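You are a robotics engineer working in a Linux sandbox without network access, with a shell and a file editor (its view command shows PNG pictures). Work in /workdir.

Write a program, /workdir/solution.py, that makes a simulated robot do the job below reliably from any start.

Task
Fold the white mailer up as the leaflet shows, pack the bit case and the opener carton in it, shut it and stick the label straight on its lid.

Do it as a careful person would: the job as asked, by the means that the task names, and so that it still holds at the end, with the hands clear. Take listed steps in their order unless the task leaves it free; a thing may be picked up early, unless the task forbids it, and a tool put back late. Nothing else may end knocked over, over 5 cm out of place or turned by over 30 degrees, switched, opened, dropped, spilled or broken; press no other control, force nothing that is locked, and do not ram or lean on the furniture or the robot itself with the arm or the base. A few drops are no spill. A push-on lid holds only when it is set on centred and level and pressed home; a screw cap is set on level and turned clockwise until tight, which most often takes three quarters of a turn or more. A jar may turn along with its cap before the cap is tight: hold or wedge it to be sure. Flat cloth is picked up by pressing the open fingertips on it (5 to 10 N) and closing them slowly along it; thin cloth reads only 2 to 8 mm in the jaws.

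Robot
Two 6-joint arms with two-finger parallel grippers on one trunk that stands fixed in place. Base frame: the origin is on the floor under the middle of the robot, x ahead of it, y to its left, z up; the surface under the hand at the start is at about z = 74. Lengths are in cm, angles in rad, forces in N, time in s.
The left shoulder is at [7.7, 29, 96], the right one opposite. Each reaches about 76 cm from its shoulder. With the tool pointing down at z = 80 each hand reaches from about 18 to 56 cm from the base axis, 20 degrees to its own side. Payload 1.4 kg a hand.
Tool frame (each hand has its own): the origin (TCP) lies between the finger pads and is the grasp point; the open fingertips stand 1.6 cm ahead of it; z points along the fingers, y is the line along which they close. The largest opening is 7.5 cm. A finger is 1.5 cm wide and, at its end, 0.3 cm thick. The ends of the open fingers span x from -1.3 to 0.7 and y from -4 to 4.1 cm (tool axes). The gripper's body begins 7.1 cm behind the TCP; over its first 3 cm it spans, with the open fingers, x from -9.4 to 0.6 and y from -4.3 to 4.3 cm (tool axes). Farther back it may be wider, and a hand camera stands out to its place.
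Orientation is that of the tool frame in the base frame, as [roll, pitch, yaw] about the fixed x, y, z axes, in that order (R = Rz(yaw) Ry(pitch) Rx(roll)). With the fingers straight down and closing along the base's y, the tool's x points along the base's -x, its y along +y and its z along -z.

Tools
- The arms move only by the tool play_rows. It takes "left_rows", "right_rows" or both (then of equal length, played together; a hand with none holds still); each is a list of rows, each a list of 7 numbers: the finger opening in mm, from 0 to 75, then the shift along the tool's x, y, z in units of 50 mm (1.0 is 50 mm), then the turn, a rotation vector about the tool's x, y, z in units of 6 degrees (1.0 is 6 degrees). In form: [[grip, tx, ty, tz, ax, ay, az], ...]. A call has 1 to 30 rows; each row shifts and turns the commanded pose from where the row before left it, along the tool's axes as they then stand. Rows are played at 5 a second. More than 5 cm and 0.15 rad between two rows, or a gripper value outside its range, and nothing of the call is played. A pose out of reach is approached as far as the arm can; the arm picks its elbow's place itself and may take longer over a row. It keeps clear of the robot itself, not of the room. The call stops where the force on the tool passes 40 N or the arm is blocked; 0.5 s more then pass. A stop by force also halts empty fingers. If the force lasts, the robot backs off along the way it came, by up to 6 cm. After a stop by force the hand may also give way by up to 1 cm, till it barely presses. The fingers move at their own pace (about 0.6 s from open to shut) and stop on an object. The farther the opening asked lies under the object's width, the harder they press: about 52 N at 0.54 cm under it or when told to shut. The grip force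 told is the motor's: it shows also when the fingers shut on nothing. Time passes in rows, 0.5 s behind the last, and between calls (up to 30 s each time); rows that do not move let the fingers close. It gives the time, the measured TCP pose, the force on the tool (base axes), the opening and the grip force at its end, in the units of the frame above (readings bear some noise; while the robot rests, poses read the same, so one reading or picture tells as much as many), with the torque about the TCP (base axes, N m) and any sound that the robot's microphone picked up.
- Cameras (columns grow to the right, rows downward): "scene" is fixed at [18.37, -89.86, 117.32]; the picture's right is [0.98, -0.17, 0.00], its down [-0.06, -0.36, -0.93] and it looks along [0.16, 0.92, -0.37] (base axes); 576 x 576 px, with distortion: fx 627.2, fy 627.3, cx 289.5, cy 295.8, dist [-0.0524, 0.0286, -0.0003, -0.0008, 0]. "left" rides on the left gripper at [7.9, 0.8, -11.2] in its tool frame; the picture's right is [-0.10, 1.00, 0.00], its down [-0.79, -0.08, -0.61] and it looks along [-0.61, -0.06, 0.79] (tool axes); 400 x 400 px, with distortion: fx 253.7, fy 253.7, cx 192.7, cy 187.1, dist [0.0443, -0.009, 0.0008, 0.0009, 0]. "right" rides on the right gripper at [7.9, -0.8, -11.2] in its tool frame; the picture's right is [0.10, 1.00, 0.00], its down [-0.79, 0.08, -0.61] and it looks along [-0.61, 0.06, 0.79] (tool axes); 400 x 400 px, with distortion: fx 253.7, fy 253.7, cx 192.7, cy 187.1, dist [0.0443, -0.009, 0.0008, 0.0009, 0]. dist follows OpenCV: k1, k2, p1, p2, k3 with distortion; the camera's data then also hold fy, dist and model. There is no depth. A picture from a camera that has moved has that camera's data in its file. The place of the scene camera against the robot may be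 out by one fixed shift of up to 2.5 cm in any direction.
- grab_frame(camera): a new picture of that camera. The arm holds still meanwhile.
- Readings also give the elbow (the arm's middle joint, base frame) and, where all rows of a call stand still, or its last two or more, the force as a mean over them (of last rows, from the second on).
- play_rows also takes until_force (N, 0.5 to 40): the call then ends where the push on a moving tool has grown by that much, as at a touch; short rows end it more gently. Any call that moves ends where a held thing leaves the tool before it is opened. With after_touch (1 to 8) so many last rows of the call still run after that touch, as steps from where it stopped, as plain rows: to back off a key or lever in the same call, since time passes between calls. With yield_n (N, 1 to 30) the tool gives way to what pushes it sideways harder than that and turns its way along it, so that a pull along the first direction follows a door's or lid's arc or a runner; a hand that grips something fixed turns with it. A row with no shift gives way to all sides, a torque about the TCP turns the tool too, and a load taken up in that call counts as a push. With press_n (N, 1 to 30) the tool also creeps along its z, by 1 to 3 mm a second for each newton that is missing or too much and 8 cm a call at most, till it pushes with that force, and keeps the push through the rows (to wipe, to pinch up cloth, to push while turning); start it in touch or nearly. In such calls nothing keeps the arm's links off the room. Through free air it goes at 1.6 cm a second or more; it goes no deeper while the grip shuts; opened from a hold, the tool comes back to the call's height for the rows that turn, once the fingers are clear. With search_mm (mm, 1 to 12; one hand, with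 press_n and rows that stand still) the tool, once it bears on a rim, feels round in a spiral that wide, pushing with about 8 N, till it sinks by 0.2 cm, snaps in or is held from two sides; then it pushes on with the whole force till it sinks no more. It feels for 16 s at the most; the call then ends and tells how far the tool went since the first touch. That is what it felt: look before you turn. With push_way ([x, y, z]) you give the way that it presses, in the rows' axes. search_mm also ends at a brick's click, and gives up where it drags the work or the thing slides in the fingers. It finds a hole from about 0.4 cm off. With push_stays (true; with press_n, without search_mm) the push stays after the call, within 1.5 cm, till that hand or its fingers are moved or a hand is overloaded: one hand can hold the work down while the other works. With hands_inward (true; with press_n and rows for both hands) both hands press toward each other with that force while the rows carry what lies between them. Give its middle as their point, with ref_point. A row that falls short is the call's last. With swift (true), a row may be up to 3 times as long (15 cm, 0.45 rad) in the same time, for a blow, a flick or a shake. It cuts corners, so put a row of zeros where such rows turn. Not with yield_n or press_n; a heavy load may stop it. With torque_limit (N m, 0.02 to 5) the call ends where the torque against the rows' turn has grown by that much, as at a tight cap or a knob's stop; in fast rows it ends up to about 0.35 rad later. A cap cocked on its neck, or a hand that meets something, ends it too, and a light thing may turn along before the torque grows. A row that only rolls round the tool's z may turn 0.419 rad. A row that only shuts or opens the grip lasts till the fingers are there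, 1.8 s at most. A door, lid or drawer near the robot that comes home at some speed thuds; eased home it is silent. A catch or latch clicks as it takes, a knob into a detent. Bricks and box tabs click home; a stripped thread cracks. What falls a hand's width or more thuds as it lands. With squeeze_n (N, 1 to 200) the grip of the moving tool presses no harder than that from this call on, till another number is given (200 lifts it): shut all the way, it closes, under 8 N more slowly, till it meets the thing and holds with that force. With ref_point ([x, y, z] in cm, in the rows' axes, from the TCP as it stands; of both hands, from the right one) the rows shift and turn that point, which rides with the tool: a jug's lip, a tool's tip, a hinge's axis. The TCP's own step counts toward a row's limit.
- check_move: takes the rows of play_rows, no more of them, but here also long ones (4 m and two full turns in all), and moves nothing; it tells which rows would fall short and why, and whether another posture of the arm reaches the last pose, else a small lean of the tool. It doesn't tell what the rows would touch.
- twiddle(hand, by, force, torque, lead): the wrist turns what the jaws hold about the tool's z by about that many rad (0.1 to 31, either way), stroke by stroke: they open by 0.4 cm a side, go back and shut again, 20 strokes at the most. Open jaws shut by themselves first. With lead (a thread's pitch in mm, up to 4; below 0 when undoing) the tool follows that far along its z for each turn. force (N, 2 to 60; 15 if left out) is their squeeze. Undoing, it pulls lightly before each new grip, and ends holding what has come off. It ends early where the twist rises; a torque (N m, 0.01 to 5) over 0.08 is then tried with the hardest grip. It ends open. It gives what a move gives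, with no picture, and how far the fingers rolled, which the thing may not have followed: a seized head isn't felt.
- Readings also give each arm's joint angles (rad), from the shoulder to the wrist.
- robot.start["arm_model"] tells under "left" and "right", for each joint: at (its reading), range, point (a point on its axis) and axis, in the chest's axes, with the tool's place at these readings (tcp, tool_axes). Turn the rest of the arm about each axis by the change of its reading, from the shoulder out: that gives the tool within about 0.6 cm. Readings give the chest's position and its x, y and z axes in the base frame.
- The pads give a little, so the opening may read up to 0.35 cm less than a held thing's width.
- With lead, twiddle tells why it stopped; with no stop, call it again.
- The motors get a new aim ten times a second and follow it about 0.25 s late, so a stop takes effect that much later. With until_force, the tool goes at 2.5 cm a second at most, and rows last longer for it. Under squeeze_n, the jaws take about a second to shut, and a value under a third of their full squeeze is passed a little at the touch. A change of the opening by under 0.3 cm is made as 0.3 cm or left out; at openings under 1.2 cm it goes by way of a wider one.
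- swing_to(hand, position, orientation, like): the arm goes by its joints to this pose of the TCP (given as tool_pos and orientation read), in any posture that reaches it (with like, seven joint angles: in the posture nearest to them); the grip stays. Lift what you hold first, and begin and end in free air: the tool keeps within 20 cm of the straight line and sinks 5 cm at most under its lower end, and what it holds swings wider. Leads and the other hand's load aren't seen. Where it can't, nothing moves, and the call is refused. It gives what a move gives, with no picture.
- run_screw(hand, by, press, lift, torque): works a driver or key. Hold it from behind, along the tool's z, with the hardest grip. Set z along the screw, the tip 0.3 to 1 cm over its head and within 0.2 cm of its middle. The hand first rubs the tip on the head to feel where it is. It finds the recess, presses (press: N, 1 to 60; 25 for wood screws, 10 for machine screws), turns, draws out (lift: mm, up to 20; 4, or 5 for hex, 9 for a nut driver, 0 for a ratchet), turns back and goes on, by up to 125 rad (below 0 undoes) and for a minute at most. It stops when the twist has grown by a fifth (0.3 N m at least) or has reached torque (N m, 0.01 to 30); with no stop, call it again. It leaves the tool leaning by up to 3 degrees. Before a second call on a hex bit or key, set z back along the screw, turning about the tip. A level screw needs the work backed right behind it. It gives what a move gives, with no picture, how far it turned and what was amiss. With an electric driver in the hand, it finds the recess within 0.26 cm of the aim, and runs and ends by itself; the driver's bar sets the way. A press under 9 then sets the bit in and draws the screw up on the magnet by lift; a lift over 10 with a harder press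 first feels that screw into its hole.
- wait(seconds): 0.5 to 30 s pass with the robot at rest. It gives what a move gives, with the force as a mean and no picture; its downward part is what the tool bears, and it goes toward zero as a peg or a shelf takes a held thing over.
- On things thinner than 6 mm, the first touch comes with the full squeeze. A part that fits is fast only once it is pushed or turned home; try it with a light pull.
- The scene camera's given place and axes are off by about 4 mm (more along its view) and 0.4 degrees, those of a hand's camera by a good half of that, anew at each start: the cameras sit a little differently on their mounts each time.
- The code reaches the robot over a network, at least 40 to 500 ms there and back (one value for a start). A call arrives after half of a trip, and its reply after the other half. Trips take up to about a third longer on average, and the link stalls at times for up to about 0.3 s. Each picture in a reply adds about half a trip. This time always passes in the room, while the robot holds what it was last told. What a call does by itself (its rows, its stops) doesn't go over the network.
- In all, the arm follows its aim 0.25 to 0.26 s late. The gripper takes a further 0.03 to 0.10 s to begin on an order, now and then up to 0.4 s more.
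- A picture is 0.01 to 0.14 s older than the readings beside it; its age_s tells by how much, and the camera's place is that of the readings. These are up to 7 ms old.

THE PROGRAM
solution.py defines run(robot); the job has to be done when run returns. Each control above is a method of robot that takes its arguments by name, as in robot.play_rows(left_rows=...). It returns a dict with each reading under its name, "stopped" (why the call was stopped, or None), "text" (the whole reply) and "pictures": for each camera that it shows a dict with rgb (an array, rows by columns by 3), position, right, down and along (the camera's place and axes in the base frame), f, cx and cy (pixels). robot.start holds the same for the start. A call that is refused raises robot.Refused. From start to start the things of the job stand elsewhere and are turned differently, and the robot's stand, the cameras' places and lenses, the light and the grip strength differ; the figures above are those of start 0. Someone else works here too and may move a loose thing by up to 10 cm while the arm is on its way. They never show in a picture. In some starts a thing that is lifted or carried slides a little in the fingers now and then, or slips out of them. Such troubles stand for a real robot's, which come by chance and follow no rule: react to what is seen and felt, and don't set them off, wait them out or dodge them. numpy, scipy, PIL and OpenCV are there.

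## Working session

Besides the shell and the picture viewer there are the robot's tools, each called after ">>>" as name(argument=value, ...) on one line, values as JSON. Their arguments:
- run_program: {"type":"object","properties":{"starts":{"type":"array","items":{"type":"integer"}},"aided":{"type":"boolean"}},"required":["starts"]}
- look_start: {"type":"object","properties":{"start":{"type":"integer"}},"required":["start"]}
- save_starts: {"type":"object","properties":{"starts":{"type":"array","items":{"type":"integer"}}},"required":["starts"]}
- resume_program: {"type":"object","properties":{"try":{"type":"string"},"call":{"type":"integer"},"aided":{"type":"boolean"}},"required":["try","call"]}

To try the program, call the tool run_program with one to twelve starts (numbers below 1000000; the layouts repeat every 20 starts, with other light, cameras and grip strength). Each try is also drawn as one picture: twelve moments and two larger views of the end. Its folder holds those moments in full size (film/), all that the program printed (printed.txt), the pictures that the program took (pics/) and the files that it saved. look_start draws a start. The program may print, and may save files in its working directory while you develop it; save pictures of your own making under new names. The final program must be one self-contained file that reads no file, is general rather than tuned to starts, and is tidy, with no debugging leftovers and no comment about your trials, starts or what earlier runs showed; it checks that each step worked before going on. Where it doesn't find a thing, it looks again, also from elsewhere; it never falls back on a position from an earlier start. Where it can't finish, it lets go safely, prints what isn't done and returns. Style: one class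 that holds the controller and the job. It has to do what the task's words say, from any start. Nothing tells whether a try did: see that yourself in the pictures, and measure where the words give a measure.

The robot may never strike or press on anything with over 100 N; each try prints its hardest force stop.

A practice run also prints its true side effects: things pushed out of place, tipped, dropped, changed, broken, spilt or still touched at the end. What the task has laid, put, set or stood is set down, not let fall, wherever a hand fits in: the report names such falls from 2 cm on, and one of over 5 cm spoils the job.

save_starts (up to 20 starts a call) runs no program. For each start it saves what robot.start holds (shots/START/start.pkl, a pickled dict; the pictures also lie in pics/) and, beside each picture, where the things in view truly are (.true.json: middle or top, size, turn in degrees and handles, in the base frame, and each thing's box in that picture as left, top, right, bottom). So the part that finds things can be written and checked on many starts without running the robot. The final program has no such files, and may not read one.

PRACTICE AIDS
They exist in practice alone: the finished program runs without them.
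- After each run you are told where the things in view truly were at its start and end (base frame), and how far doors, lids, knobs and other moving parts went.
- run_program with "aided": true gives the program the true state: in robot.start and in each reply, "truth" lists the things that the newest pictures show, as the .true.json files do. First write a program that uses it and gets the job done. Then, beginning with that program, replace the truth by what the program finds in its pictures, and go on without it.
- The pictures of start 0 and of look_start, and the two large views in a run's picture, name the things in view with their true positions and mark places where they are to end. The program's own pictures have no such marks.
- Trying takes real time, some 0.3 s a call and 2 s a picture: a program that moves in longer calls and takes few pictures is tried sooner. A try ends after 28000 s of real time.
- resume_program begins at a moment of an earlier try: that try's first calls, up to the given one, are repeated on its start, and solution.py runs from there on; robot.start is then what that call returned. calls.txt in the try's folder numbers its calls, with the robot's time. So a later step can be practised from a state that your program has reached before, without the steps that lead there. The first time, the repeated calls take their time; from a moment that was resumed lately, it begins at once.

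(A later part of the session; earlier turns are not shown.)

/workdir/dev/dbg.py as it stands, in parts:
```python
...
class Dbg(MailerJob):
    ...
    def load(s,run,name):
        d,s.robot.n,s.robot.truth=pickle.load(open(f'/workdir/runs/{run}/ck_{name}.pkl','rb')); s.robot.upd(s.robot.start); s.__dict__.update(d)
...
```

```bash
cd /workdir && cat dev/dbg.py && cat dev/ed.py && cat lg.sh last.sh build.sh && cat dev/exp_seat.py && cat solution.py
```

```text
"""development harness: logging, checkpoints, truth for look()"""
import sys,os,re,pickle,inspect,builtins,traceback,time,copy
sys.path.insert(0,'/workdir/dev')
import job
from job import *
np.set_printoptions(suppress=True,precision=1,linewidth=220)
NAME={'front':'front wall','back':'back wall','lid':'lid','tuck':'tuck flap'}
for h in HANDS: NAME.update({f'{h} {a}':f'{h} {b}' for a,b in (('front ear','front ear'),('back ear','back ear'),('wing','lid wing'),('outer','outer wall'),('top','wall top'),('inner','inner wall'))})
SHORT={k:k.replace('left ','L').replace('right ','R').replace('front ear','fe').replace('back ear','be') for k in NAME}
KEYS='prepare clear square back front left right tuck case carton wings shut peel label'.split()
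PLUMB={'expect','look','dump','carry','find','survey','shoot_past_fingers','move','go','both','fly','press','set_grip','pinch','withdraw','play','g','<lambda>','log_call','clamp','wait','shoot','<dictcomp>','<listcomp>'}
_log=open('log.txt','w')
def log(*a): builtins.print(*a,file=_log,flush=True)
class Count:
    def __init__(s,r): s._r=r; s.n=0; s.start=r.start; s.Refused=r.Refused; s.truth={}; s.fresh=set(); s.upd(r.start); s.clock=0
    def upd(s,r):
        s.clock=r.get('clock',0) or getattr(s,'clock',0); s.fresh=set()
        for t in r.get('truth') or []: k=t['name'].replace('white mailer ',''); s.truth[k]=t; s.fresh.add(k)
    def __getattr__(s,k):
        f=getattr(s._r,k)
        def g(**kw):
            s.n+=1; r=f(**kw); s.upd(r); return r
        return g
def true_frame(T):
    m=T['white mailer']; yaw=wrap(m['yaw']+90,180); est=[(yaw,1/0.3)]
    return vec(*m['centre'][:2],yaw)
class Dbg(MailerJob):
    use_truth=True
    def __init__(s,robot):
        super().__init__(Count(robot)); s.anchor=None; s.trace=[]; s.stage=''; s.nlook=0; s.shots=[]; s.last={}
    @property
    def aided(s): return bool(s.robot.truth)
    def true_box(s):
        T=s.robot.truth; f=true_frame(T); ys=[f[2]]; w=[1.]
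        for k in ('front wall','back wall','left outer wall','right outer wall'):
            if k in s.robot.fresh:
                a=T[k]['axis']; ys.append(f[2]+wrap(np.degrees(np.arctan2(a[1],a[0]))-f[2],90)); w.append(1.)
        f[2]=np.average(ys,weights=w); return f
    def mine(s,f):
        if s.anchor is None: return f
        t,m=s.anchor; return vec(*to_base(m,to_frame(t,(f[0],f[1],TABLE)))[:2],f[2]+m[2]-t[2])
    def true_state(s):
        T=s.robot.truth; st={k:T[v]['now'] for k,v in NAME.items() if v in T}; st.update(zip(('x','y','yaw'),s.mine(s.true_box()))); return st
    def where(s):
        for f in inspect.stack(0)[1:]:
            if f.function not in PLUMB and f.function!='where': return f'{f.function}:{f.lineno}'
    def report(s):
        if not s.aided: return ''
        st=s.true_state(); b=frame_of(st); out=[f"{SHORT[k]}{'' if NAME[k] in s.robot.fresh else '?'} {st[k]:.0f}" for k in NAME if k in st and abs(st[k]-s.last.get(k,0))>1.5]
        for k in NAME:
            if k in st and abs(st[k]-s.last.get(k,0))>1.5: s.last[k]=st[k]
        d=np.r_[to_frame(s.box,(b[0],b[1],TABLE))[:2],b[2]-s.box[2]]; tilt=s.robot.truth['white mailer']['tilt']
        if np.abs((d-s.last.get('box',ORIGIN))*(1,1,0.2)).max()>0.15 or tilt: out.append(f'box{d}'+(f't{tilt}' if tilt else '')); s.last['box']=d
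        return '| '+' '.join(out) if out else ''
    def log_call(s,hands,stop=None):
        r=s.reading; t=f"{s.robot.n} [{r['clock']:.0f}] {s.where()}"
        for h in hands:
            p,R=s.tip(h); a=s.aim(h); t+=f" {h[0].upper()}{p} e{p-a[0]} F{(rot_z(-s.box[2])@r[h+'_contact_force']).round().astype(int)} o{r[h+'_opening']}"
        odd=[l[:130] for l in r['text'].split('\n') if not l.startswith(('left_','right_','chest','clock','stops so far','truth')) and 'joints allow' not in l and 'changed by as much' not in l and l.strip()]
        log(re.sub(r'\[ +','[',re.sub(r'  +',' ',t)),s.report(),*(['!!',stop] if stop else []),*odd)
        s.trace.append(dict(n=s.robot.n,stage=s.stage,where=s.where(),box=s.box.copy(),tips={h:s.tip(h,ORIGIN) for h in HANDS},open={h:s.opening(h) for h in HANDS},state=s.true_state() if s.aided else None,
            things={k:s.robot.truth[k] for k in SIZES if k in s.robot.fresh},reading={k:v for k,v in r.items() if k not in('pictures','truth','text')}))
    def play(s,path,**o):
        stop=super().play(path,**o); s.log_call(list(path[0]),stop); return stop
    def wait(s,t): super().wait(t); s.log_call([])
    def shoot(s,c):
        shot=super().shoot(c); s.shots.append(shot); s.fresh_truth=getattr(s,'fresh_truth',set())|s.robot.fresh; return shot
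    def dump(s,tag,**kw):
        slim=[{k:v for k,v in x.items() if k not in('hue','green','light')} for x in s.shots]; s.shots=[]; s.nlook+=1
        pickle.dump(dict(shots=slim,stage=s.stage,where=s.where(),hues=s.wood_hues,errors=s.errors,truth=s.true_state() if s.aided else None,fresh=s.fresh_truth,things={k:s.robot.truth.get(k) for k in SIZES},anchor=s.anchor,
            tips={h:s.tip(h,ORIGIN) for h in HANDS},open={h:s.opening(h) for h in HANDS},**kw),open(f'{tag}_{s.robot.n:03d}.pkl','wb')); s.fresh_truth=set()
    def survey(s,stations):
        s.shots=[]; cal=job.calibrate
        def spy(*a):
            out=cal(*a); log('misfits',[m['camera'][0] for m,*_ in a[0]],out[2]); return out
        job.calibrate=spy
        try: super().survey(stations)
        finally: job.calibrate=cal; s.dump('survey',box=s.box.copy())
        if s.aided: s.anchor=(s.true_box(),s.box.copy()); log('anchor',s.anchor)
        for h in HANDS: log(h,np.degrees(s.errors[h][:6]),s.errors[h][6:]/ERROR_SPREAD[6:])
    def find(s,hand,name,near=None):
        s.shots=[]
        try:
            f=super().find(hand,name,near)
            if s.aided and name in s.robot.truth:
                t=s.robot.truth[name]; g=s.mine(vec(*t['centre'][:2],t['yaw']+90*(name=='label'))); log('found',name,f,'error',(f-g)[:2].round(2).tolist(),round(wrap(f[2]-g[2],180),1),'pictures',len(s.shots))
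            return f
        finally: s.dump('find',name=name)
    def look(s,doubts=None):
        s.shots=[]; prior=dict(s.folds,x=s.box[0],y=s.box[1],yaw=s.box[2]); fe,mo=job.fit_edges,job.match_outline; q=[]
        def spy(*a):
            out=fe(*a); q.append(f'{(np.abs(out[2])<0.7).sum()}/{len(out[2])}'); return out
        def spy2(*a):
            out=mo(*a); q.append(f'w{out[1]:.2f}'); return out
        job.fit_edges,job.match_outline=spy,spy2
        try: super().look(doubts)
        finally:
            job.fit_edges,job.match_outline=fe,mo; s.dump('look',prior=prior,doubts=doubts,result=dict(s.folds,x=s.box[0],y=s.box[1],yaw=s.box[2]))
            t=f"{s.robot.n} LOOK {s.where()} {s.box} "+' '.join(f'{SHORT[k]}{v:.0f}' for k,v in s.folds.items() if k in SHORT and abs(v-prior[k])>2.5)+' '+' '.join(q)
            if s.aided:
                st=s.true_state(); t+=f' ERR {s.box-frame_of(st)} '+' '.join(f'{SHORT[k]}{s.folds[k]-st[k]:+.0f}' for k in NAME if k in st and abs(s.folds[k]-st[k])>3.5)
            log(re.sub(r'\[ +','[',re.sub(r'  +',' ',t)))
    def attempt(s,name,*actions):
        def wrapped(a):
            def f():
                try: a()
                except (RuntimeError,s.robot.Refused) as e:
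                    log('!!!! FAIL',name,e,[f'{x.name}:{x.lineno}' for x in traceback.extract_tb(e.__traceback__)[1:] if x.name not in PLUMB]); pickle.dump(s.trace,open('trace.pkl','wb'))
                    s.shots=[]; s.shoot('scene'); s.dump('fail'); raise
            return f
        return super().attempt(name,*map(wrapped,actions))
    def steps(s): return [x for x,k in zip(super().steps(),KEYS) if k in s.todo]
    def complete(s,name,*a):
        s.stage=KEYS[[x[0] for x in MailerJob.steps(s)].index(name)]; s.save(s.stage); return super().complete(name,*a)
    def measure_hold(s,hold):
        s.shots=[]; out=super().measure_hold(hold); n=len(s.shots); s.dump('hold'); t=s.robot.truth.get('label'); p,R=s.tip(RIGHT,ORIGIN); F=R@label_axes(0,hold[2]).T
        log('HOLD',hold,out,'pictures',n,*(['true skew',round(np.degrees(np.arctan2(F[1,0],F[0,0]))+hold[2]-(t['yaw']+90),1),t['centre'],t['tilt'],p] if t else [])); return out
    def stick_label(s):
        try: super().stick_label()
        finally:
            s.dump('done')
            if s.aided: t=s.robot.truth['label']; b=s.true_box(); log('LABEL',to_frame(b,t['centre']),round(wrap(t['yaw']+90-b[2],180),1),t['tilt'])
    def look_flat(s):
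        super().look_flat(); s.shots=[]; log('FLAT',s.box,s.report())
    def save(s,name):
        d={k:v for k,v in s.__dict__.items() if k not in('robot','trace','shots','reading')}
        pickle.dump((d,s.robot.n,s.robot.truth),open(f'ck_{name}.pkl','wb')); pickle.dump(s.trace,open('trace.pkl','wb')); log('==',name,'call',s.robot.n)
    def load(s,run,name):
        d,s.robot.n,s.robot.truth=pickle.load(open(f'/workdir/runs/{run}/ck_{name}.pkl','rb')); s.robot.upd(s.robot.start); s.__dict__.update(d)
def run_stages(robot,resume=None,upto='label',cls=Dbg,**attrs):
    j=cls(robot); first=0
    if resume: j.load(*resume); first=KEYS.index(resume[1])
    j.__dict__.update(attrs); j.todo=KEYS[first:KEYS.index(upto)+1]
    try: j.run(); j.save('end')
    except Exception as e:
        log(traceback.format_exc()[-900:]); print('CRASH',j.stage,repr(e)); pickle.dump(j.trace,open('trace.pkl','wb'))
def sub(f,a,b):
    f='/workdir/'+f; s=open(f).read(); assert s.count(a)==1,(f,a,s.count(a)); open(f,'w').write(s.replace(a,b))
def between(f,a,b,new):
    f='/workdir/'+f; s=open(f).read(); assert s.count(a)==1,(f,a,s.count(a)); i=s.index(a); j=s.index(b,i+1); open(f,'w').write(s[:i]+new+s[j:])
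G,V,C,S='src/1_geometry.py','src/2_vision.py','src/3_control.py','src/4_steps.py'
#!/bin/bash
# lg.sh RUN START FROM [TO]
sed -n "/^== $3 /,/^== ${4:-zzz} /p" /workdir/runs/$1_start$2/log.txt | grep -v '^misfits\|^$' | sed 's/\. / /g; s/\.\]/]/g; s/-0 /0 /g; s/-0\]/0]/g; s/ e\[0 0 0 *\]//g' | cut -c1-${W:-200}
#!/bin/bash
for r in $(ls -d /workdir/runs/* | tail -${1:-1}); do echo $r; sed 's/\. / /g; s/\.\]/]/g; s/-0 /0 /g; s/-0\]/0]/g; s/(the readings are from after the stop); the commanded pose is now the measured one//g' $r/log.txt | cut -c1-${W:-170}; done
#!/bin/bash
cd /workdir; cat src/[0-9]_*.py > dev/job.py
import sys; sys.path.insert(0,'/workdir/dev')
from dbg import *
CALLS={9:232,10:203,13:253,17:234}
def which(robot):
    p=vec(*robot.start['left_tool_pos']); best=None
    for n,c in CALLS.items():
        t=[x for x in pickle.load(open(f'/workdir/runs/111_start{n}/trace.pkl','rb')) if x['n']==c][0]
        d=np.linalg.norm(vec(*t['reading']['left_tool_pos'])-p)
        if best is None or d<best[0]: best=d,n,t
    return best[1:]
def setup(robot,cls=Dbg):
    n,t=which(robot); j=cls(robot); j.load(f'111_start{n}','left'); j.robot.n=t['n']; j.box=t['box']; j.reading=robot.start; j.stage='left'
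    for h,w in ((LEFT,side_pinch(LEFT,2.4)),(RIGHT,front_pinch(90,15))):
        j.aims[h]=way_to_base(j.box,w); j.commanded[h]=j.command_for(h,*j.aims[h]); j.grips[h]=0.
    j.clicks=0; return j
import sys; sys.path.insert(0,'/workdir/dev')
from exp_seat import *
def run(robot):
    j=setup(robot); h=LEFT
    def w(z,x=3.3,p=44): return vec(x,9,z),tool(0,p)
    j.set_grip(13,h,squeeze_n=200)
    j.go(h,w(3,1,40),w(2.4),step=0.7)
    for g in (9.5,8.5):
        j.go(h,w(1.4),step=0.3)
        j.set_grip(g,h); log('   finger',j.reading['left_finger_force'])
        for z in np.arange(1.1,-1.5,-0.25):
            j.go(h,w(z),step=0.15); log('   finger',j.reading['left_finger_force'])
            if j.clicks>=2 or j.reading['left_contact_force'][2]>30: break
        j.go(h,w(1.4),step=0.3)
        j.set_grip(13,h)
        if j.clicks>=2: break
```

```bash
cd /workdir && grep -n "^def \|^class " src/2_vision.py && sed -n '/^def fit_mailer/,/^def /p' src/2_vision.py
```

```text
8:def project(shot, points):
19:def top_view(shot, image, xs, ys, height):
26:def sample(image, pixels):
30:def shades(rgb):
36:def wood_hue(shot, hue):
46:def card_votes(shot):
52:def match_blank(shots, guess, span, turn):
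71:def seen_from(shot, point, axes):
76:def disc(size):
80:def patches(shot, mask, height, trim, bridge):
99:def spot(shot, name, level=0):
117:def borders(outline):
125:def inside(outline, points):
130:def rim_samples():
147:def frame_of(state):
151:def placed_panels(state):
157:def first_card(placed, eye, points):
168:def visible_rim(state, shot):
188:def image_normals(shot, points, normals, tangents):
196:def find_edges(shot, pixels, out, reach):
212:def levers(state, names, points, panels):
230:def borne_by(name):
234:def fit_edges(shots, state, prior, spreads, camera_spread, reaches):
271:def flat_state(frame):
275:def mailer_corners(state):
280:def table_votes(shot):
290:def match_outline(shots, prior, spreads, doubts):
323:def fit_mailer(shots, prior, doubts):
338:def locate_camera(shot, guess):
355:def camera_pose(mount, errors):
363:def calibrate(sightings, errors, frames):
def fit_mailer(shots, prior, doubts):
    """The state that the shots show, or None if they are unclear. Doubts lists far angles that folds may have."""
    def loose(name):
        side = LEFT if name == 'front' else name.split()[0]
        locked = prior['lid'] > 82 or (prior.get(f'{side} inner', 0) > 90 and 'wing' not in name)
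        return name in doubts or (prior[name] and not locked)

    spreads = {'x': 1, 'y': 1, 'yaw': 2.5, **{name: 6 for name in PANELS if loose(name)}}
    rough, wood = match_outline(shots, prior, spreads, doubts)
    prior = {name: rough[name] if name in ('x', 'y', 'yaw') or abs(rough[name] - value) > 15 else value
             for name, value in prior.items()}
    state, _, misses = fit_edges(shots, rough, prior, spreads, (0.15, 0.005), (8, 5, 3, 2))
    return state if wood < 0.2 and (np.abs(misses) < 0.7).sum() > max(40, 0.55 * len(misses)) else None


def locate_camera(shot, guess):
```

```bash
cd /workdir && W=220 ./lg.sh 111 14 back | head -40; echo; W=220 ./lg.sh 111 13 clear square | head -50; ls runs/111_start13 runs/111_start13/film runs/111_start14/film
```

```text
== back call 108
109 [162] look_flat:1045 L[-1 21 14.8] e[0 0 -0.2] F[-1 0 -2] o7.5 R[-1 -21 14.9] e[0 0 -0.1] F[-1 1 -3] o7.48 | box[0 0 0]
FLAT [28   0.2 -3.9] 
113 [168] lift_wing:1233 L[18.5 12.2 1.7] e[0.1 0.1 0 ] F[0 1 2] o4.49 
114 [170] lift_wing:1235 R[15.4 1.9 1.8] e[-0.1 -0.1 -0.3] F[-5 -2 2] o0.0 
115 [172] lift_wing:1235 R[15.6 1.9 0.4] e[0.1 -0.1 0.2] F[-2 -2 3] o0.0 
116 [174] lift_wing:1235 R[15.5 1.8 0 ] e[0 -0.2 -0.4] F[0 -2 17] o0.0 
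117 [175] lift_wing:1237 L[18.5 12.1 0.4] e[0 0.1 0.6] F[-2 1 11] o4.49 
118 [178] lift_wing:1239 L[18.5 10.9 0.5] e[0 2 -0.1] F[-3 9 1] o4.55 
119 [181] lift_wing:1240 L[18.4 7.8 4.1] e[-0.1 0.2 -0.3] F[-1 0 -2] o4.49 | Lwing 9
120 [182] lift_wing:1243 L[18.3 12.6 5.3] e[-0.1 -0.1 -0.2] F[5 -1 -1] o4.49 
121 [184] lift_wing:1246 L[18.5 12.3 1.9] e[0.1 0 0.2] F[-2 1 2] o4.49 
122 [185] lift_wing:1237 L[18.5 12.2 0.4] e[0 0.2 0.5] F[-7 2 14] o4.49 
123 [188] lift_wing:1239 L[18.4 10.8 0.6] e[0 2.5 0.1] F[-4 11 6] o4.55 | Lwing 12
124 [191] lift_wing:1240 L[18.5 8.5 4.1] e[0 1.5 -0.3] F[-1 4 0] o4.52 | Lwing 60
125 [193] lift_wing:1243 L[18.3 12.7 5.3] e[-0.1 -0.1 -0.2] F[5 -2 -2] o4.49 | Lwing 29
126 [195] lift_wing:1248 R[13.7 2 5.6] e[0.2 0 0 ] F[5 3 -3] o0.0 
127 [198] raise_lid:1256 L[16 14.5 5 ] e[0 -0.2 0 ] F[-2 1 2] o7.5 
128 [202] raise_lid:1258 R[-3.6 -7.1 2.2] e[-0.1 -0.1 0 ] F[1 -1 2] o4.98 
129 [204] raise_lid:1258 R[-3.4 -7 0.6] e[0.1 0 0.3] F[-1 -2 8] o4.97 
130 [205] raise_lid:1258 R[-3.4 -7.2 0.4] e[0.1 -0.2 -0.2] F[-2 -1 15] o4.97 
131 [206] raise_lid:1258 R[-3.5 -7.3 0.3] e[0 -0.3 -0.2] F[1 1 13] o4.98 
132 [210] raise_lid:1259 L[17.3 9.1 3.9] e[-0.2 0.1 0.1] F[-1 1 2] o7.5 
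133 [213] raise_lid:1260 L[10.3 8.8 10.6] e[-0.1 -0.2 -0.2] F[4 1 -2] o7.5 
134 [216] raise_lid:1261 
135 [219] raise_lid:1262 L[17 5.8 4.5] e[-0.2 0 0.1] F[0 2 3] o7.5 | Lwing 12
136 [224] raise_lid:1263 L[0.4 6.4 12.1] e[0 -0.1 0 ] F[3 -1 0] o7.5 
137 [225] raise_lid:1265 L[1.6 6.5 12.3] F[-4 0 0] o5.0 
138 [227] raise_lid:1265 L[2.9 6.5 12.4] e[0.1 0 0 ] F[-3 0 0] o2.51 
139 [228] raise_lid:1265 L[4.2 6.5 12.5] e[0.1 0 -0.1] F[-4 1 -1] o0.0 | Lwing 22
!!!! FAIL fold the back wall the left hand missed the lid ['fold_back_wall:1302', 'raise_lid:1266']
141 [230] back_out:981 L[4.2 6.5 12.5] F[0 0 1] o0.0 
142 [232] back_out:986 L[3.8 11.4 16.9] e[0.1 -0.1 -0.5] F[1 -1 -1] o0.0 
143 [234] back_out:981 R[-3.4 -7 0.6] e[0.1 0.3 0.3] F[-2 -2 4] o4.98 
144 [236] back_out:986 R[-3.7 -12.1 15 ] e[-0.1 0.1 0 ] F[0 0 -3] o4.98 
145 [238] review:1776 L[-1 21 15.2] e[0 0 0.2] F[3 0 -1] o7.5 R[-0.9 -21 15.1] e[0.1 0 0.1] F[3 0 0] o7.48 
148 LOOK review:1777 [28.1 0.3 -3.9] Lwing22 w0.02 400/439 ERR [-0.1 0.1 0 ] 
149 [242] look_flat:1045 L[-1.1 21 15.1] e[-0.1 0 0.1] F[-2 0 -1] o7.5 R[-1.2 -21 15.1] e[-0.2 0 0.1] F[-1 -1 0] o7.48 
FLAT [28.1  0.3 -3.9] 
153 [248] lift_wing:1233 L[18.5 12.2 1.9] e[0.1 0.2 0.2] F[0 0 2] o4.49 

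== clear call 19
20 [21] clear_table:1182 L[7.6 50.6 21.7] e[0.3 -0.1 0 ] F[5 1 1] o7.51 | box[0 0 0]
22 [24] clear_table:1182 L[6 34.2 11.6] e[0.3 0.2 0 ] F[-3 1 1] o7.51 
24 [25] clear_table:1182 L[2.9 34.6 11.6] e[-0.1 0 0 ] F[5 0 -1] o7.51 
found bit case [28.5 18.1 -9.8] error [-0.25, -0.34] -0.1 pictures 3
26 [28] clear_table:1182 L[7 50.5 21.7] e[-0.4 -0.1 0 ] F[5 0 2] o7.51 
28 [31] clear_table:1182 L[18 33.7 11.7] e[0.1 0.1 0.1] F[-8 0 -1] o7.51 
found opener carton [45.4 14.2 13.7] error [-0.3, -0.23] 0.3 pictures 2
30 [34] pick:1146 L[1.9 34.5 11.6] e[-0.1 -0.1 0 ] F[6 0 -1] o7.51 
found bit case [ 28.6  18.2 -10 ] error [-0.22, -0.25] -0.3 pictures 1
32 [36] pick:1148 L[-0.9 34.8 3.3] e[0 0.1 0.1] F[0 0 2] o7.51 
34 [38] pick:1150 L[-1.1 34.7 0.7] e[-0.1 0 0 ] F[1 0 1] o7.51 
36 [41] pick:1152 L[-1 34.8 0.6] e[-0.1 0.1 -0.1] F[-1 0 -1] o4.78 
37 [42] pick:1154 L[-0.8 34.8 3.5] e[0.2 0 -0.2] F[0 0 -3] o4.78 
38 [45] clear_table:1191 L[11.7 51.5 3.4] e[0.3 -0.2 -0.3] F[-6 -1 0] o4.78 
40 [47] set_down:1171 L[11.1 51.5 0.7] e[0.2 -0.2 0.2] F[-2 -1 7] o4.78 
41 [48] set_down:1172 L[11 51.4 0.5] e[0.2 -0.2 -0.1] F[-4 -1 1] o5.77 
42 [49] set_down:1174 L[10.8 51.4 9.6] e[-0.1 -0.3 -0.4] F[2 0 -2] o5.77 
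43 [52] pick:1146 L[17.5 33.6 11.7] e[0.1 0.1 0.1] F[5 0 -1] o7.48 
found opener carton [45.5 14.2 13.9] error [-0.16, -0.22] 0.6 pictures 1
45 [56] pick:1148 L[16.1 30.8 3.4] e[0 -0.1 0.2] F[-2 1 2] o7.48 
47 [58] pick:1150 L[16.1 30.7 0.7] e[0.1 -0.2 0 ] F[0 0 2] o7.48 
49 [61] pick:1152 L[16.1 30.8 0.7] e[0 -0.1 0 ] F[-2 1 2] o4.12 
50 [62] pick:1154 L[15.9 30.9 3.4] e[-0.1 0 -0.3] F[-3 0 -3] o4.12 
51 [66] clear_table:1191 L[11.3 60.2 3.6] e[0 0 -0.1] F[4 1 -1] o4.12 
53 [67] set_down:1171 L[10.8 60.7 0.8] e[0.1 0.1 0.3] F[-1 0 9] o4.15  the left forearm leant on something, up to 20 N
54 [68] set_down:1172 L[10.7 60.6 0.7] e[0.1 0 0.1] F[-1 -1 1] o5.13 
55 [70] set_down:1174 L[10.6 60.6 5.2] F[1 -1 1] o5.13  !! stopped in row 4 (left hand): the arm was blocked; the commanded pose is now the measured one the left forearm leant on something, up to 15 N stopped in row 4 (l
!!!! FAIL make room a move was stopped (stopped in row 4 (left hand): the arm was blocked; the commanded pose is now the measured one) ['clear_table:1192', 'set_down:1174']
57 [71] back_out:981 L[10.6 60.6 5.2] F[0 0 1] o5.13 
58 [72] back_out:986 L[9.8 60.5 7.3] F[0 0 2] o5.13  !! stopped in row 3 (left hand): the arm was blocked; the commanded pose is now the measured one the left forearm leant on something, up to 14 N stopped in row 3 (left
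!!!! FAIL make room a move was stopped (stopped in row 3 (left hand): the arm was blocked; the commanded pose is now the measured one) ['let_go:1761', 'back_out:986']
60 [73] back_out:981 L[9.8 60.5 7.3] F[0 -2 2] o5.13 
61 [74] back_out:986 L[8.9 60.4 10.7] F[1 0 1] o5.13  !! stopped in row 4 (left hand): the arm was blocked; the commanded pose is now the measured one the left forearm leant on something, up to 15 N stopped in row 4 (lef
!!!! FAIL make room a move was stopped (stopped in row 4 (left hand): the arm was blocked; the commanded pose is now the measured one) ['let_go:1761', 'back_out:986']
63 [75] back_out:981 L[8.9 60.3 10.7] F[1 0 0] o5.13 
64 [76] back_out:986 L[7.5 60.1 13.9] F[0 0 1] o5.13  !! stopped in row 4 (left hand): the arm was blocked; the commanded pose is now the measured one the left forearm leant on something, up to 12 N stopped in row 4 (lef
!!!! FAIL make room a move was stopped (stopped in row 4 (left hand): the arm was blocked; the commanded pose is now the measured one) ['let_go:1761', 'back_out:986']
66 [77] back_out:981 L[7.5 60.1 13.9] F[1 1 2] o5.13 
67 [78] back_out:986 L[6.5 59.9 17.2] F[2 0 1] o5.13  !! stopped in row 4 (left hand): the arm was blocked; the commanded pose is now the measured one the left forearm leant on something, up to 14 N stopped in row 4 (lef
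!!!! FAIL make room a move was stopped (stopped in row 4 (left hand): the arm was blocked; the commanded pose is now the measured one) ['let_go:1761', 'back_out:986']
69 [79] back_out:981 L[6.5 59.9 17.2] F[1 0 1] o5.13 
70 [80] back_out:981 R[14.8 -7.6 12.4] e[0 0.1 0 ] F[-3 0 0] o7.51 
71 [81] back_out:986 R[13.9 -8 19.1] e[-0.1 0 -0.3] F[1 1 -2] o7.51 
72 [84] clear_table:1182 L[13 48.9 11.5] e[0.1 -0.1 -0.1] F[-6 0 0] o7.51 
found bit case [40.9 34.8  0 ] error [-0.28, -0.06] 0.7 pictures 1
74 [86] clear_table:1182 L[12.6 57.6 11.7] e[-0.3 0 0.1] F[4 0 0] o7.51 
found opener carton [40.5 43.9  0 ] error [-0.22, -0.05] -0.3 pictures 1
== square call 75
runs/111_start13:
calls.txt
ck_back.pkl
ck_clear.pkl
ck_end.pkl
ck_front.pkl
ck_left.pkl
ck_prepare.pkl
ck_square.pkl
fail_056.pkl
fail_059.pkl
fail_062.pkl
fail_065.pkl
fail_068.pkl
fail_275.pkl
fail_316.pkl
fail_377.pkl
fail_437.pkl
fail_496.pkl
fail_555.pkl
film
film.png
find_025.pkl
find_029.pkl
find_031.pkl
find_044.pkl
find_073.pkl
find_075.pkl
log.txt
look_153.pkl
look_158.pkl
look_163.pkl
look_167.pkl
look_182.pkl
look_198.pkl
look_223.pkl
look_235.pkl
look_243.pkl
look_274.pkl
look_284.pkl
look_295.pkl
look_303.pkl
look_326.pkl
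look_337.pkl
look_345.pkl
look_376.pkl
look_386.pkl
look_397.pkl
look_405.pkl
look_436.pkl
look_445.pkl
look_456.pkl
look_464.pkl
look_495.pkl
look_504.pkl
look_515.pkl
look_523.pkl
look_554.pkl
pics
printed.txt
solution.py
survey_019.pkl
survey_120.pkl
trace.pkl

runs/111_start13/film:
00_0s.png
01_66s.png
02_111s.png
03_218s.png
04_342s.png
05_402s.png
06_493s.png
07_571s.png
08_613s.png
09_660s.png
10_720s.png
11_730s.png

runs/111_start14/film:
00_0s.png
01_28s.png
02_79s.png
03_112s.png
04_162s.png
05_216s.png
06_297s.png
07_375s.png
08_431s.png
09_472s.png
10_516s.png
11_565s.png
```

```bash
cd /workdir && sed -n 228,337p src/2_vision.py
```

```text
def borne_by(name):
    return [name] + [panel for child in PANELS if PANELS[child][0] == name for panel in borne_by(child)]


def fit_edges(shots, state, prior, spreads, camera_spread, reaches):
    """Adjust the values named in spreads, and the shots' cameras, till the mailer's rim lies on the edges seen.

    Returns the state, its covariance (the named values, then shift and turn of each camera)
    and, for each sample that found an edge, how many pixels it is left off by.
    """
    state, names = dict(state), list(spreads)
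    sigma = np.r_[[spreads[name] for name in names], np.tile(np.repeat(camera_spread, 3), len(shots))]
    moved = np.r_[[state[name] - prior[name] for name in names], np.zeros(6 * len(shots))]
    for reach in reaches:
        slopes, misses = [], []
        for number, shot in enumerate(shots):
            points, normals, tangents, panels = visible_rim(state, shot)
            pixels, out = image_normals(shot, points, normals, tangents)
            miss = find_edges(shot, pixels, out, reach)
            found = np.isfinite(miss)
            points, pixels, out = points[found], pixels[found], out[found]
            gradient = np.stack([((project(shot, points + 0.01 * axis) - pixels) * out).sum(1) / 0.01
                                 for axis in np.eye(3)], 1)
            block, first = np.zeros((len(points), len(sigma))), len(names) + 6 * number
            block[:, :len(names)] = (levers(state, names, points, panels[found]) * gradient).sum(2).T
            block[:, first:first + 6] = np.c_[-gradient, np.cross(gradient, points - shot['eye'])]
            slopes.append(block)
            misses.append(miss[found])
        slopes, misses, step = np.vstack(slopes), np.concatenate(misses), np.zeros(len(sigma))
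        for _ in range(5):
            weights = 1 / (1 + ((misses - slopes @ step) / max(0.6, reach / 4)) ** 2)
            normal = slopes.T @ (slopes * weights[:, None]) + np.diag(sigma ** -2)
            step = np.linalg.solve(normal, slopes.T @ (weights * misses) - moved / sigma ** 2)
        moved += step
        for name, change in zip(names, step):
            state[name] += change
        for shot, change in zip(shots, step[len(names):].reshape(-1, 6)):
            shot['eye'], shot['axes'] = shot['eye'] + change[:3], rotation(change[3:]) @ shot['axes']
    return state, np.linalg.inv(normal), misses - slopes @ step


def flat_state(frame):
    return dict(dict.fromkeys(PANELS, 0.0), x=frame[0], y=frame[1], yaw=frame[2])


def mailer_corners(state):
    turns, shifts = placed_panels(state)
    return [outline @ turn[:, :2].T + shift for (*_, outline), turn, shift in zip(PANELS.values(), turns, shifts)]


def table_votes(shot):
    """A small picture that is +1 where card hides the table and -1 where wood is seen."""
    rows, columns = np.indices(shot['hue'].shape)
    rays = np.stack([columns - shot['cx'], rows - shot['cy'], np.full(rows.shape, shot['f'])], -1) @ shot['axes'].T
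    ground = shot['eye'] + rays * (TABLE - shot['eye'][2]) / np.minimum(rays[..., 2:], -1e-3)
    card = (np.abs(ground[..., :2] - (39, 0)) < (18, 50)).all(2) & (shot['hue'] > 0.15) & (shot['light'] > -0.7)
    wood = (np.abs(shot['hue'] + 0.06) < 0.16) & (shot['light'] > -1)
    return cv2.resize(card.astype(np.float32) - wood, None, fx=0.25, fy=0.25, interpolation=cv2.INTER_AREA)


def match_outline(shots, prior, spreads, doubts):
    """The state in which the mailer covers most card and least wood, and how much of what it covers is wood."""
    corners = np.vstack(mailer_corners(prior))
    views = [(shot, table_votes(shot)) for shot in shots if ((corners - shot['eye']) @ shot['axes'][:, 2]).min() > 5]
    cuts = np.cumsum([len(outline) for *_, outline in PANELS.values()])[:-1]

    def covered(state):
        points, found = np.vstack(mailer_corners(state)), []
        for shot, votes in views:
            mask = np.zeros(votes.shape, np.uint8)
            for outline in np.split((4 * project(shot, points) - 6).astype(np.int32), cuts):
                cv2.fillConvexPoly(mask, outline, 1, shift=4)
            found.append(votes[mask > 0])
        return np.concatenate(found)

    def merit(state):
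        return covered(state).sum() - 8 * sum(np.log1p(((state[name] - prior[name]) / spread) ** 2)
                                              for name, spread in spreads.items())

    def best_of(state, choices):
        others = [dict(state, **dict(zip(choices, values))) for values in itertools.product(*choices.values())]
        return max([state] + others, key=merit)

    shifts = np.arange(-9, 10, 3)
    best = best_of(prior, {'x': prior['x'] + shifts, 'y': prior['y'] + shifts, 'yaw': prior['yaw'] + vec(-15, 0, 15)})
    for scale in (2, 1, 1, 0.5, 0.5, 0.25, 0.25):
        if scale >= 1:
            best = best_of(best, doubts)
        for name, spread in spreads.items():
            best = best_of(best, {name: best[name] + scale * spread * vec(-2, -1, 1, 2)})
    return best, (covered(best) < 0).mean()


def fit_mailer(shots, prior, doubts):
    """The state that the shots show, or None if they are unclear. Doubts lists far angles that folds may have."""
    def loose(name):
        side = LEFT if name == 'front' else name.split()[0]
        locked = prior['lid'] > 82 or (prior.get(f'{side} inner', 0) > 90 and 'wing' not in name)
        return name in doubts or (prior[name] and not locked)

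    spreads = {'x': 1, 'y': 1, 'yaw': 2.5, **{name: 6 for name in PANELS if loose(name)}}
    rough, wood = match_outline(shots, prior, spreads, doubts)
    prior = {name: rough[name] if name in ('x', 'y', 'yaw') or abs(rough[name] - value) > 15 else value
             for name, value in prior.items()}
    state, _, misses = fit_edges(shots, rough, prior, spreads, (0.15, 0.005), (8, 5, 3, 2))
    return state if wood < 0.2 and (np.abs(misses) < 0.7).sum() > max(40, 0.55 * len(misses)) else None
```

View /workdir/runs/111_start13/film/01_66s.png

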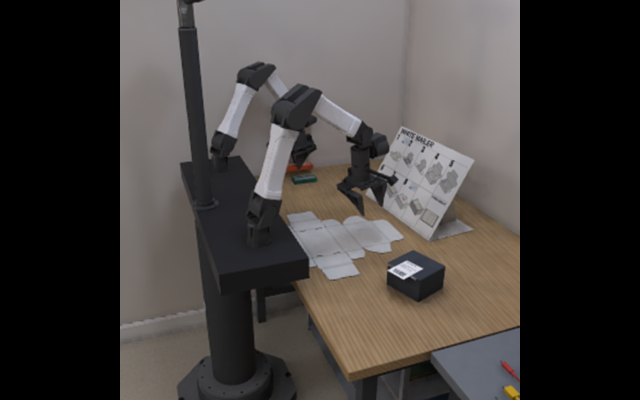

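View /workdir/runs/111_start14/film/05_216s.png

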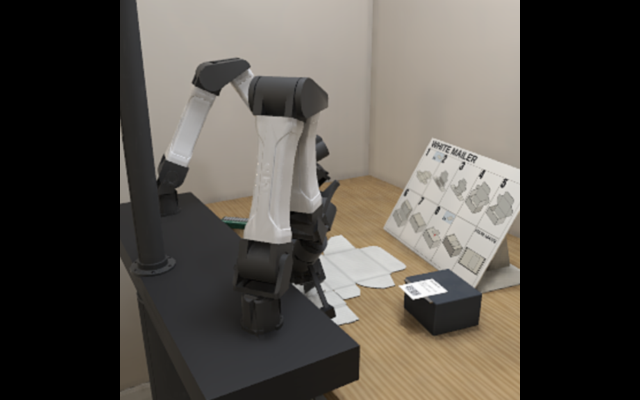

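```bash
cd /workdir && python3 - <<E
import pickle,numpy as np,cv2
d=pickle.load(open('runs/111_start13/fail_056.pkl','rb'))
cv2.imwrite('tmp/f56.png',d['shots'][0]['rgb'][...,::-1])
for t in pickle.load(open('runs/111_start13/trace.pkl','rb')):
    if 50<=t['n']<=69: r=t['reading']; print(t['n'],r['left_tool_pos'],r['left_orientation'],r['left_joint angles'],r['left_elbow'])
E
```

```text
50 [45.18, 14.17, 78.87] [-3.07, 0.235, -2.857] [0.356, 0.684, 0.0, 1.677, 0.548, 1.653, 0.621] [23.51, 23.51, 116.39]
51 [41.21, 44.19, 78.95] [-3.089, 0.29, -3.105] [-0.41, 0.552, 0.0, 1.908, 0.431, 1.417, -0.361] [20.52, 36.29, 118.5]
53 [40.64, 44.74, 76.2] [-3.093, 0.297, -3.09] [-0.429, 0.604, 0.0, 1.958, 0.319, 1.417, -0.363] [21.39, 37.1, 117.69]
54 [40.6, 44.63, 76.05] [-3.093, 0.297, -3.091] [-0.426, 0.606, 0.0, 1.963, 0.314, 1.419, -0.363] [21.51, 36.98, 117.7]
55 [40.5, 44.63, 80.52] [-3.093, 0.299, -3.089] [-0.428, 0.494, 0.0, 1.927, 0.461, 1.419, -0.363] [19.21, 36.0, 119.29]
57 [40.49, 44.64, 80.52] [-3.094, 0.297, -3.089] [-0.428, 0.494, 0.0, 1.927, 0.461, 1.419, -0.363] [19.21, 36.0, 119.29]
58 [39.73, 44.51, 82.67] [-3.093, 0.292, -3.088] [-0.433, 0.429, 0.0, 1.923, 0.534, 1.419, -0.367] [17.8, 35.4, 119.99]
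60 [39.73, 44.51, 82.66] [-3.093, 0.292, -3.088] [-0.433, 0.429, 0.0, 1.923, 0.534, 1.419, -0.367] [17.8, 35.4, 119.99]
61 [38.84, 44.4, 86.11] [-3.093, 0.29, -3.086] [-0.44, 0.342, 0.0, 1.894, 0.654, 1.419, -0.37] [15.81, 34.59, 120.88]
63 [38.81, 44.37, 86.06] [-3.093, 0.288, -3.086] [-0.438, 0.342, 0.0, 1.895, 0.653, 1.419, -0.37] [15.81, 34.59, 120.88]
64 [37.48, 44.1, 89.31] [-3.086, 0.265, -3.086] [-0.447, 0.271, 0.0, 1.852, 0.792, 1.419, -0.382] [14.19, 33.9, 121.41]
66 [37.49, 44.1, 89.3] [-3.086, 0.267, -3.087] [-0.447, 0.271, 0.0, 1.852, 0.792, 1.419, -0.382] [14.19, 33.9, 121.41]
67 [36.52, 43.89, 92.56] [-3.083, 0.253, -3.086] [-0.452, 0.216, 0.0, 1.785, 0.929, 1.419, -0.387] [12.92, 33.4, 121.8]
69 [36.52, 43.89, 92.56] [-3.083, 0.253, -3.086] [-0.452, 0.216, 0.0, 1.785, 0.929, 1.419, -0.387] [12.92, 33.4, 121.8]
```

```bash
cd /workdir && ls shots | tr '\n' ' '; ls shots/13 shots/13/pics; python3 - <<E
import pickle,numpy as np,cv2,json,glob
ims=[]
for s in range(20):
    d=pickle.load(open(f'shots/{s}/start.pkl','rb')); p=d['pictures']['scene']; im=p['rgb'][...,::-1].copy()
    R=np.c_[p['right'],p['down'],p['along']]
    def pr(P):
        c=(np.array(P,float)-p['position'])@R; return (int(p['cx']+p['f']*c[0]/c[2]),int(p['cy']+p['f']*c[1]/c[2]))
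    for y,col in ((40,(0,255,0)),(50,(0,0,255)),(60,(255,0,0)),(70,(0,255,255))):
        cv2.line(im,pr((20,y,74)),pr((65,y,74)),col,1)
    im=cv2.resize(im,(384,384),interpolation=cv2.INTER_AREA); cv2.putText(im,str(s),(5,25),0,0.8,(0,0,255),2); ims.append(im)
cv2.imwrite('tmp/walls.png',np.vstack([np.hstack(ims[i:i+5]) for i in range(0,20,5)]))
E
```

```text
0 1 10 11 12 13 14 15 16 17 18 19 2 3 4 5 6 7 8 9 shots/13:
pics
start.pkl

shots/13/pics:
000_left.json
000_left.png
000_left.true.json
000_right.json
000_right.png
000_right.true.json
000_scene.json
000_scene.png
000_scene.true.json
```

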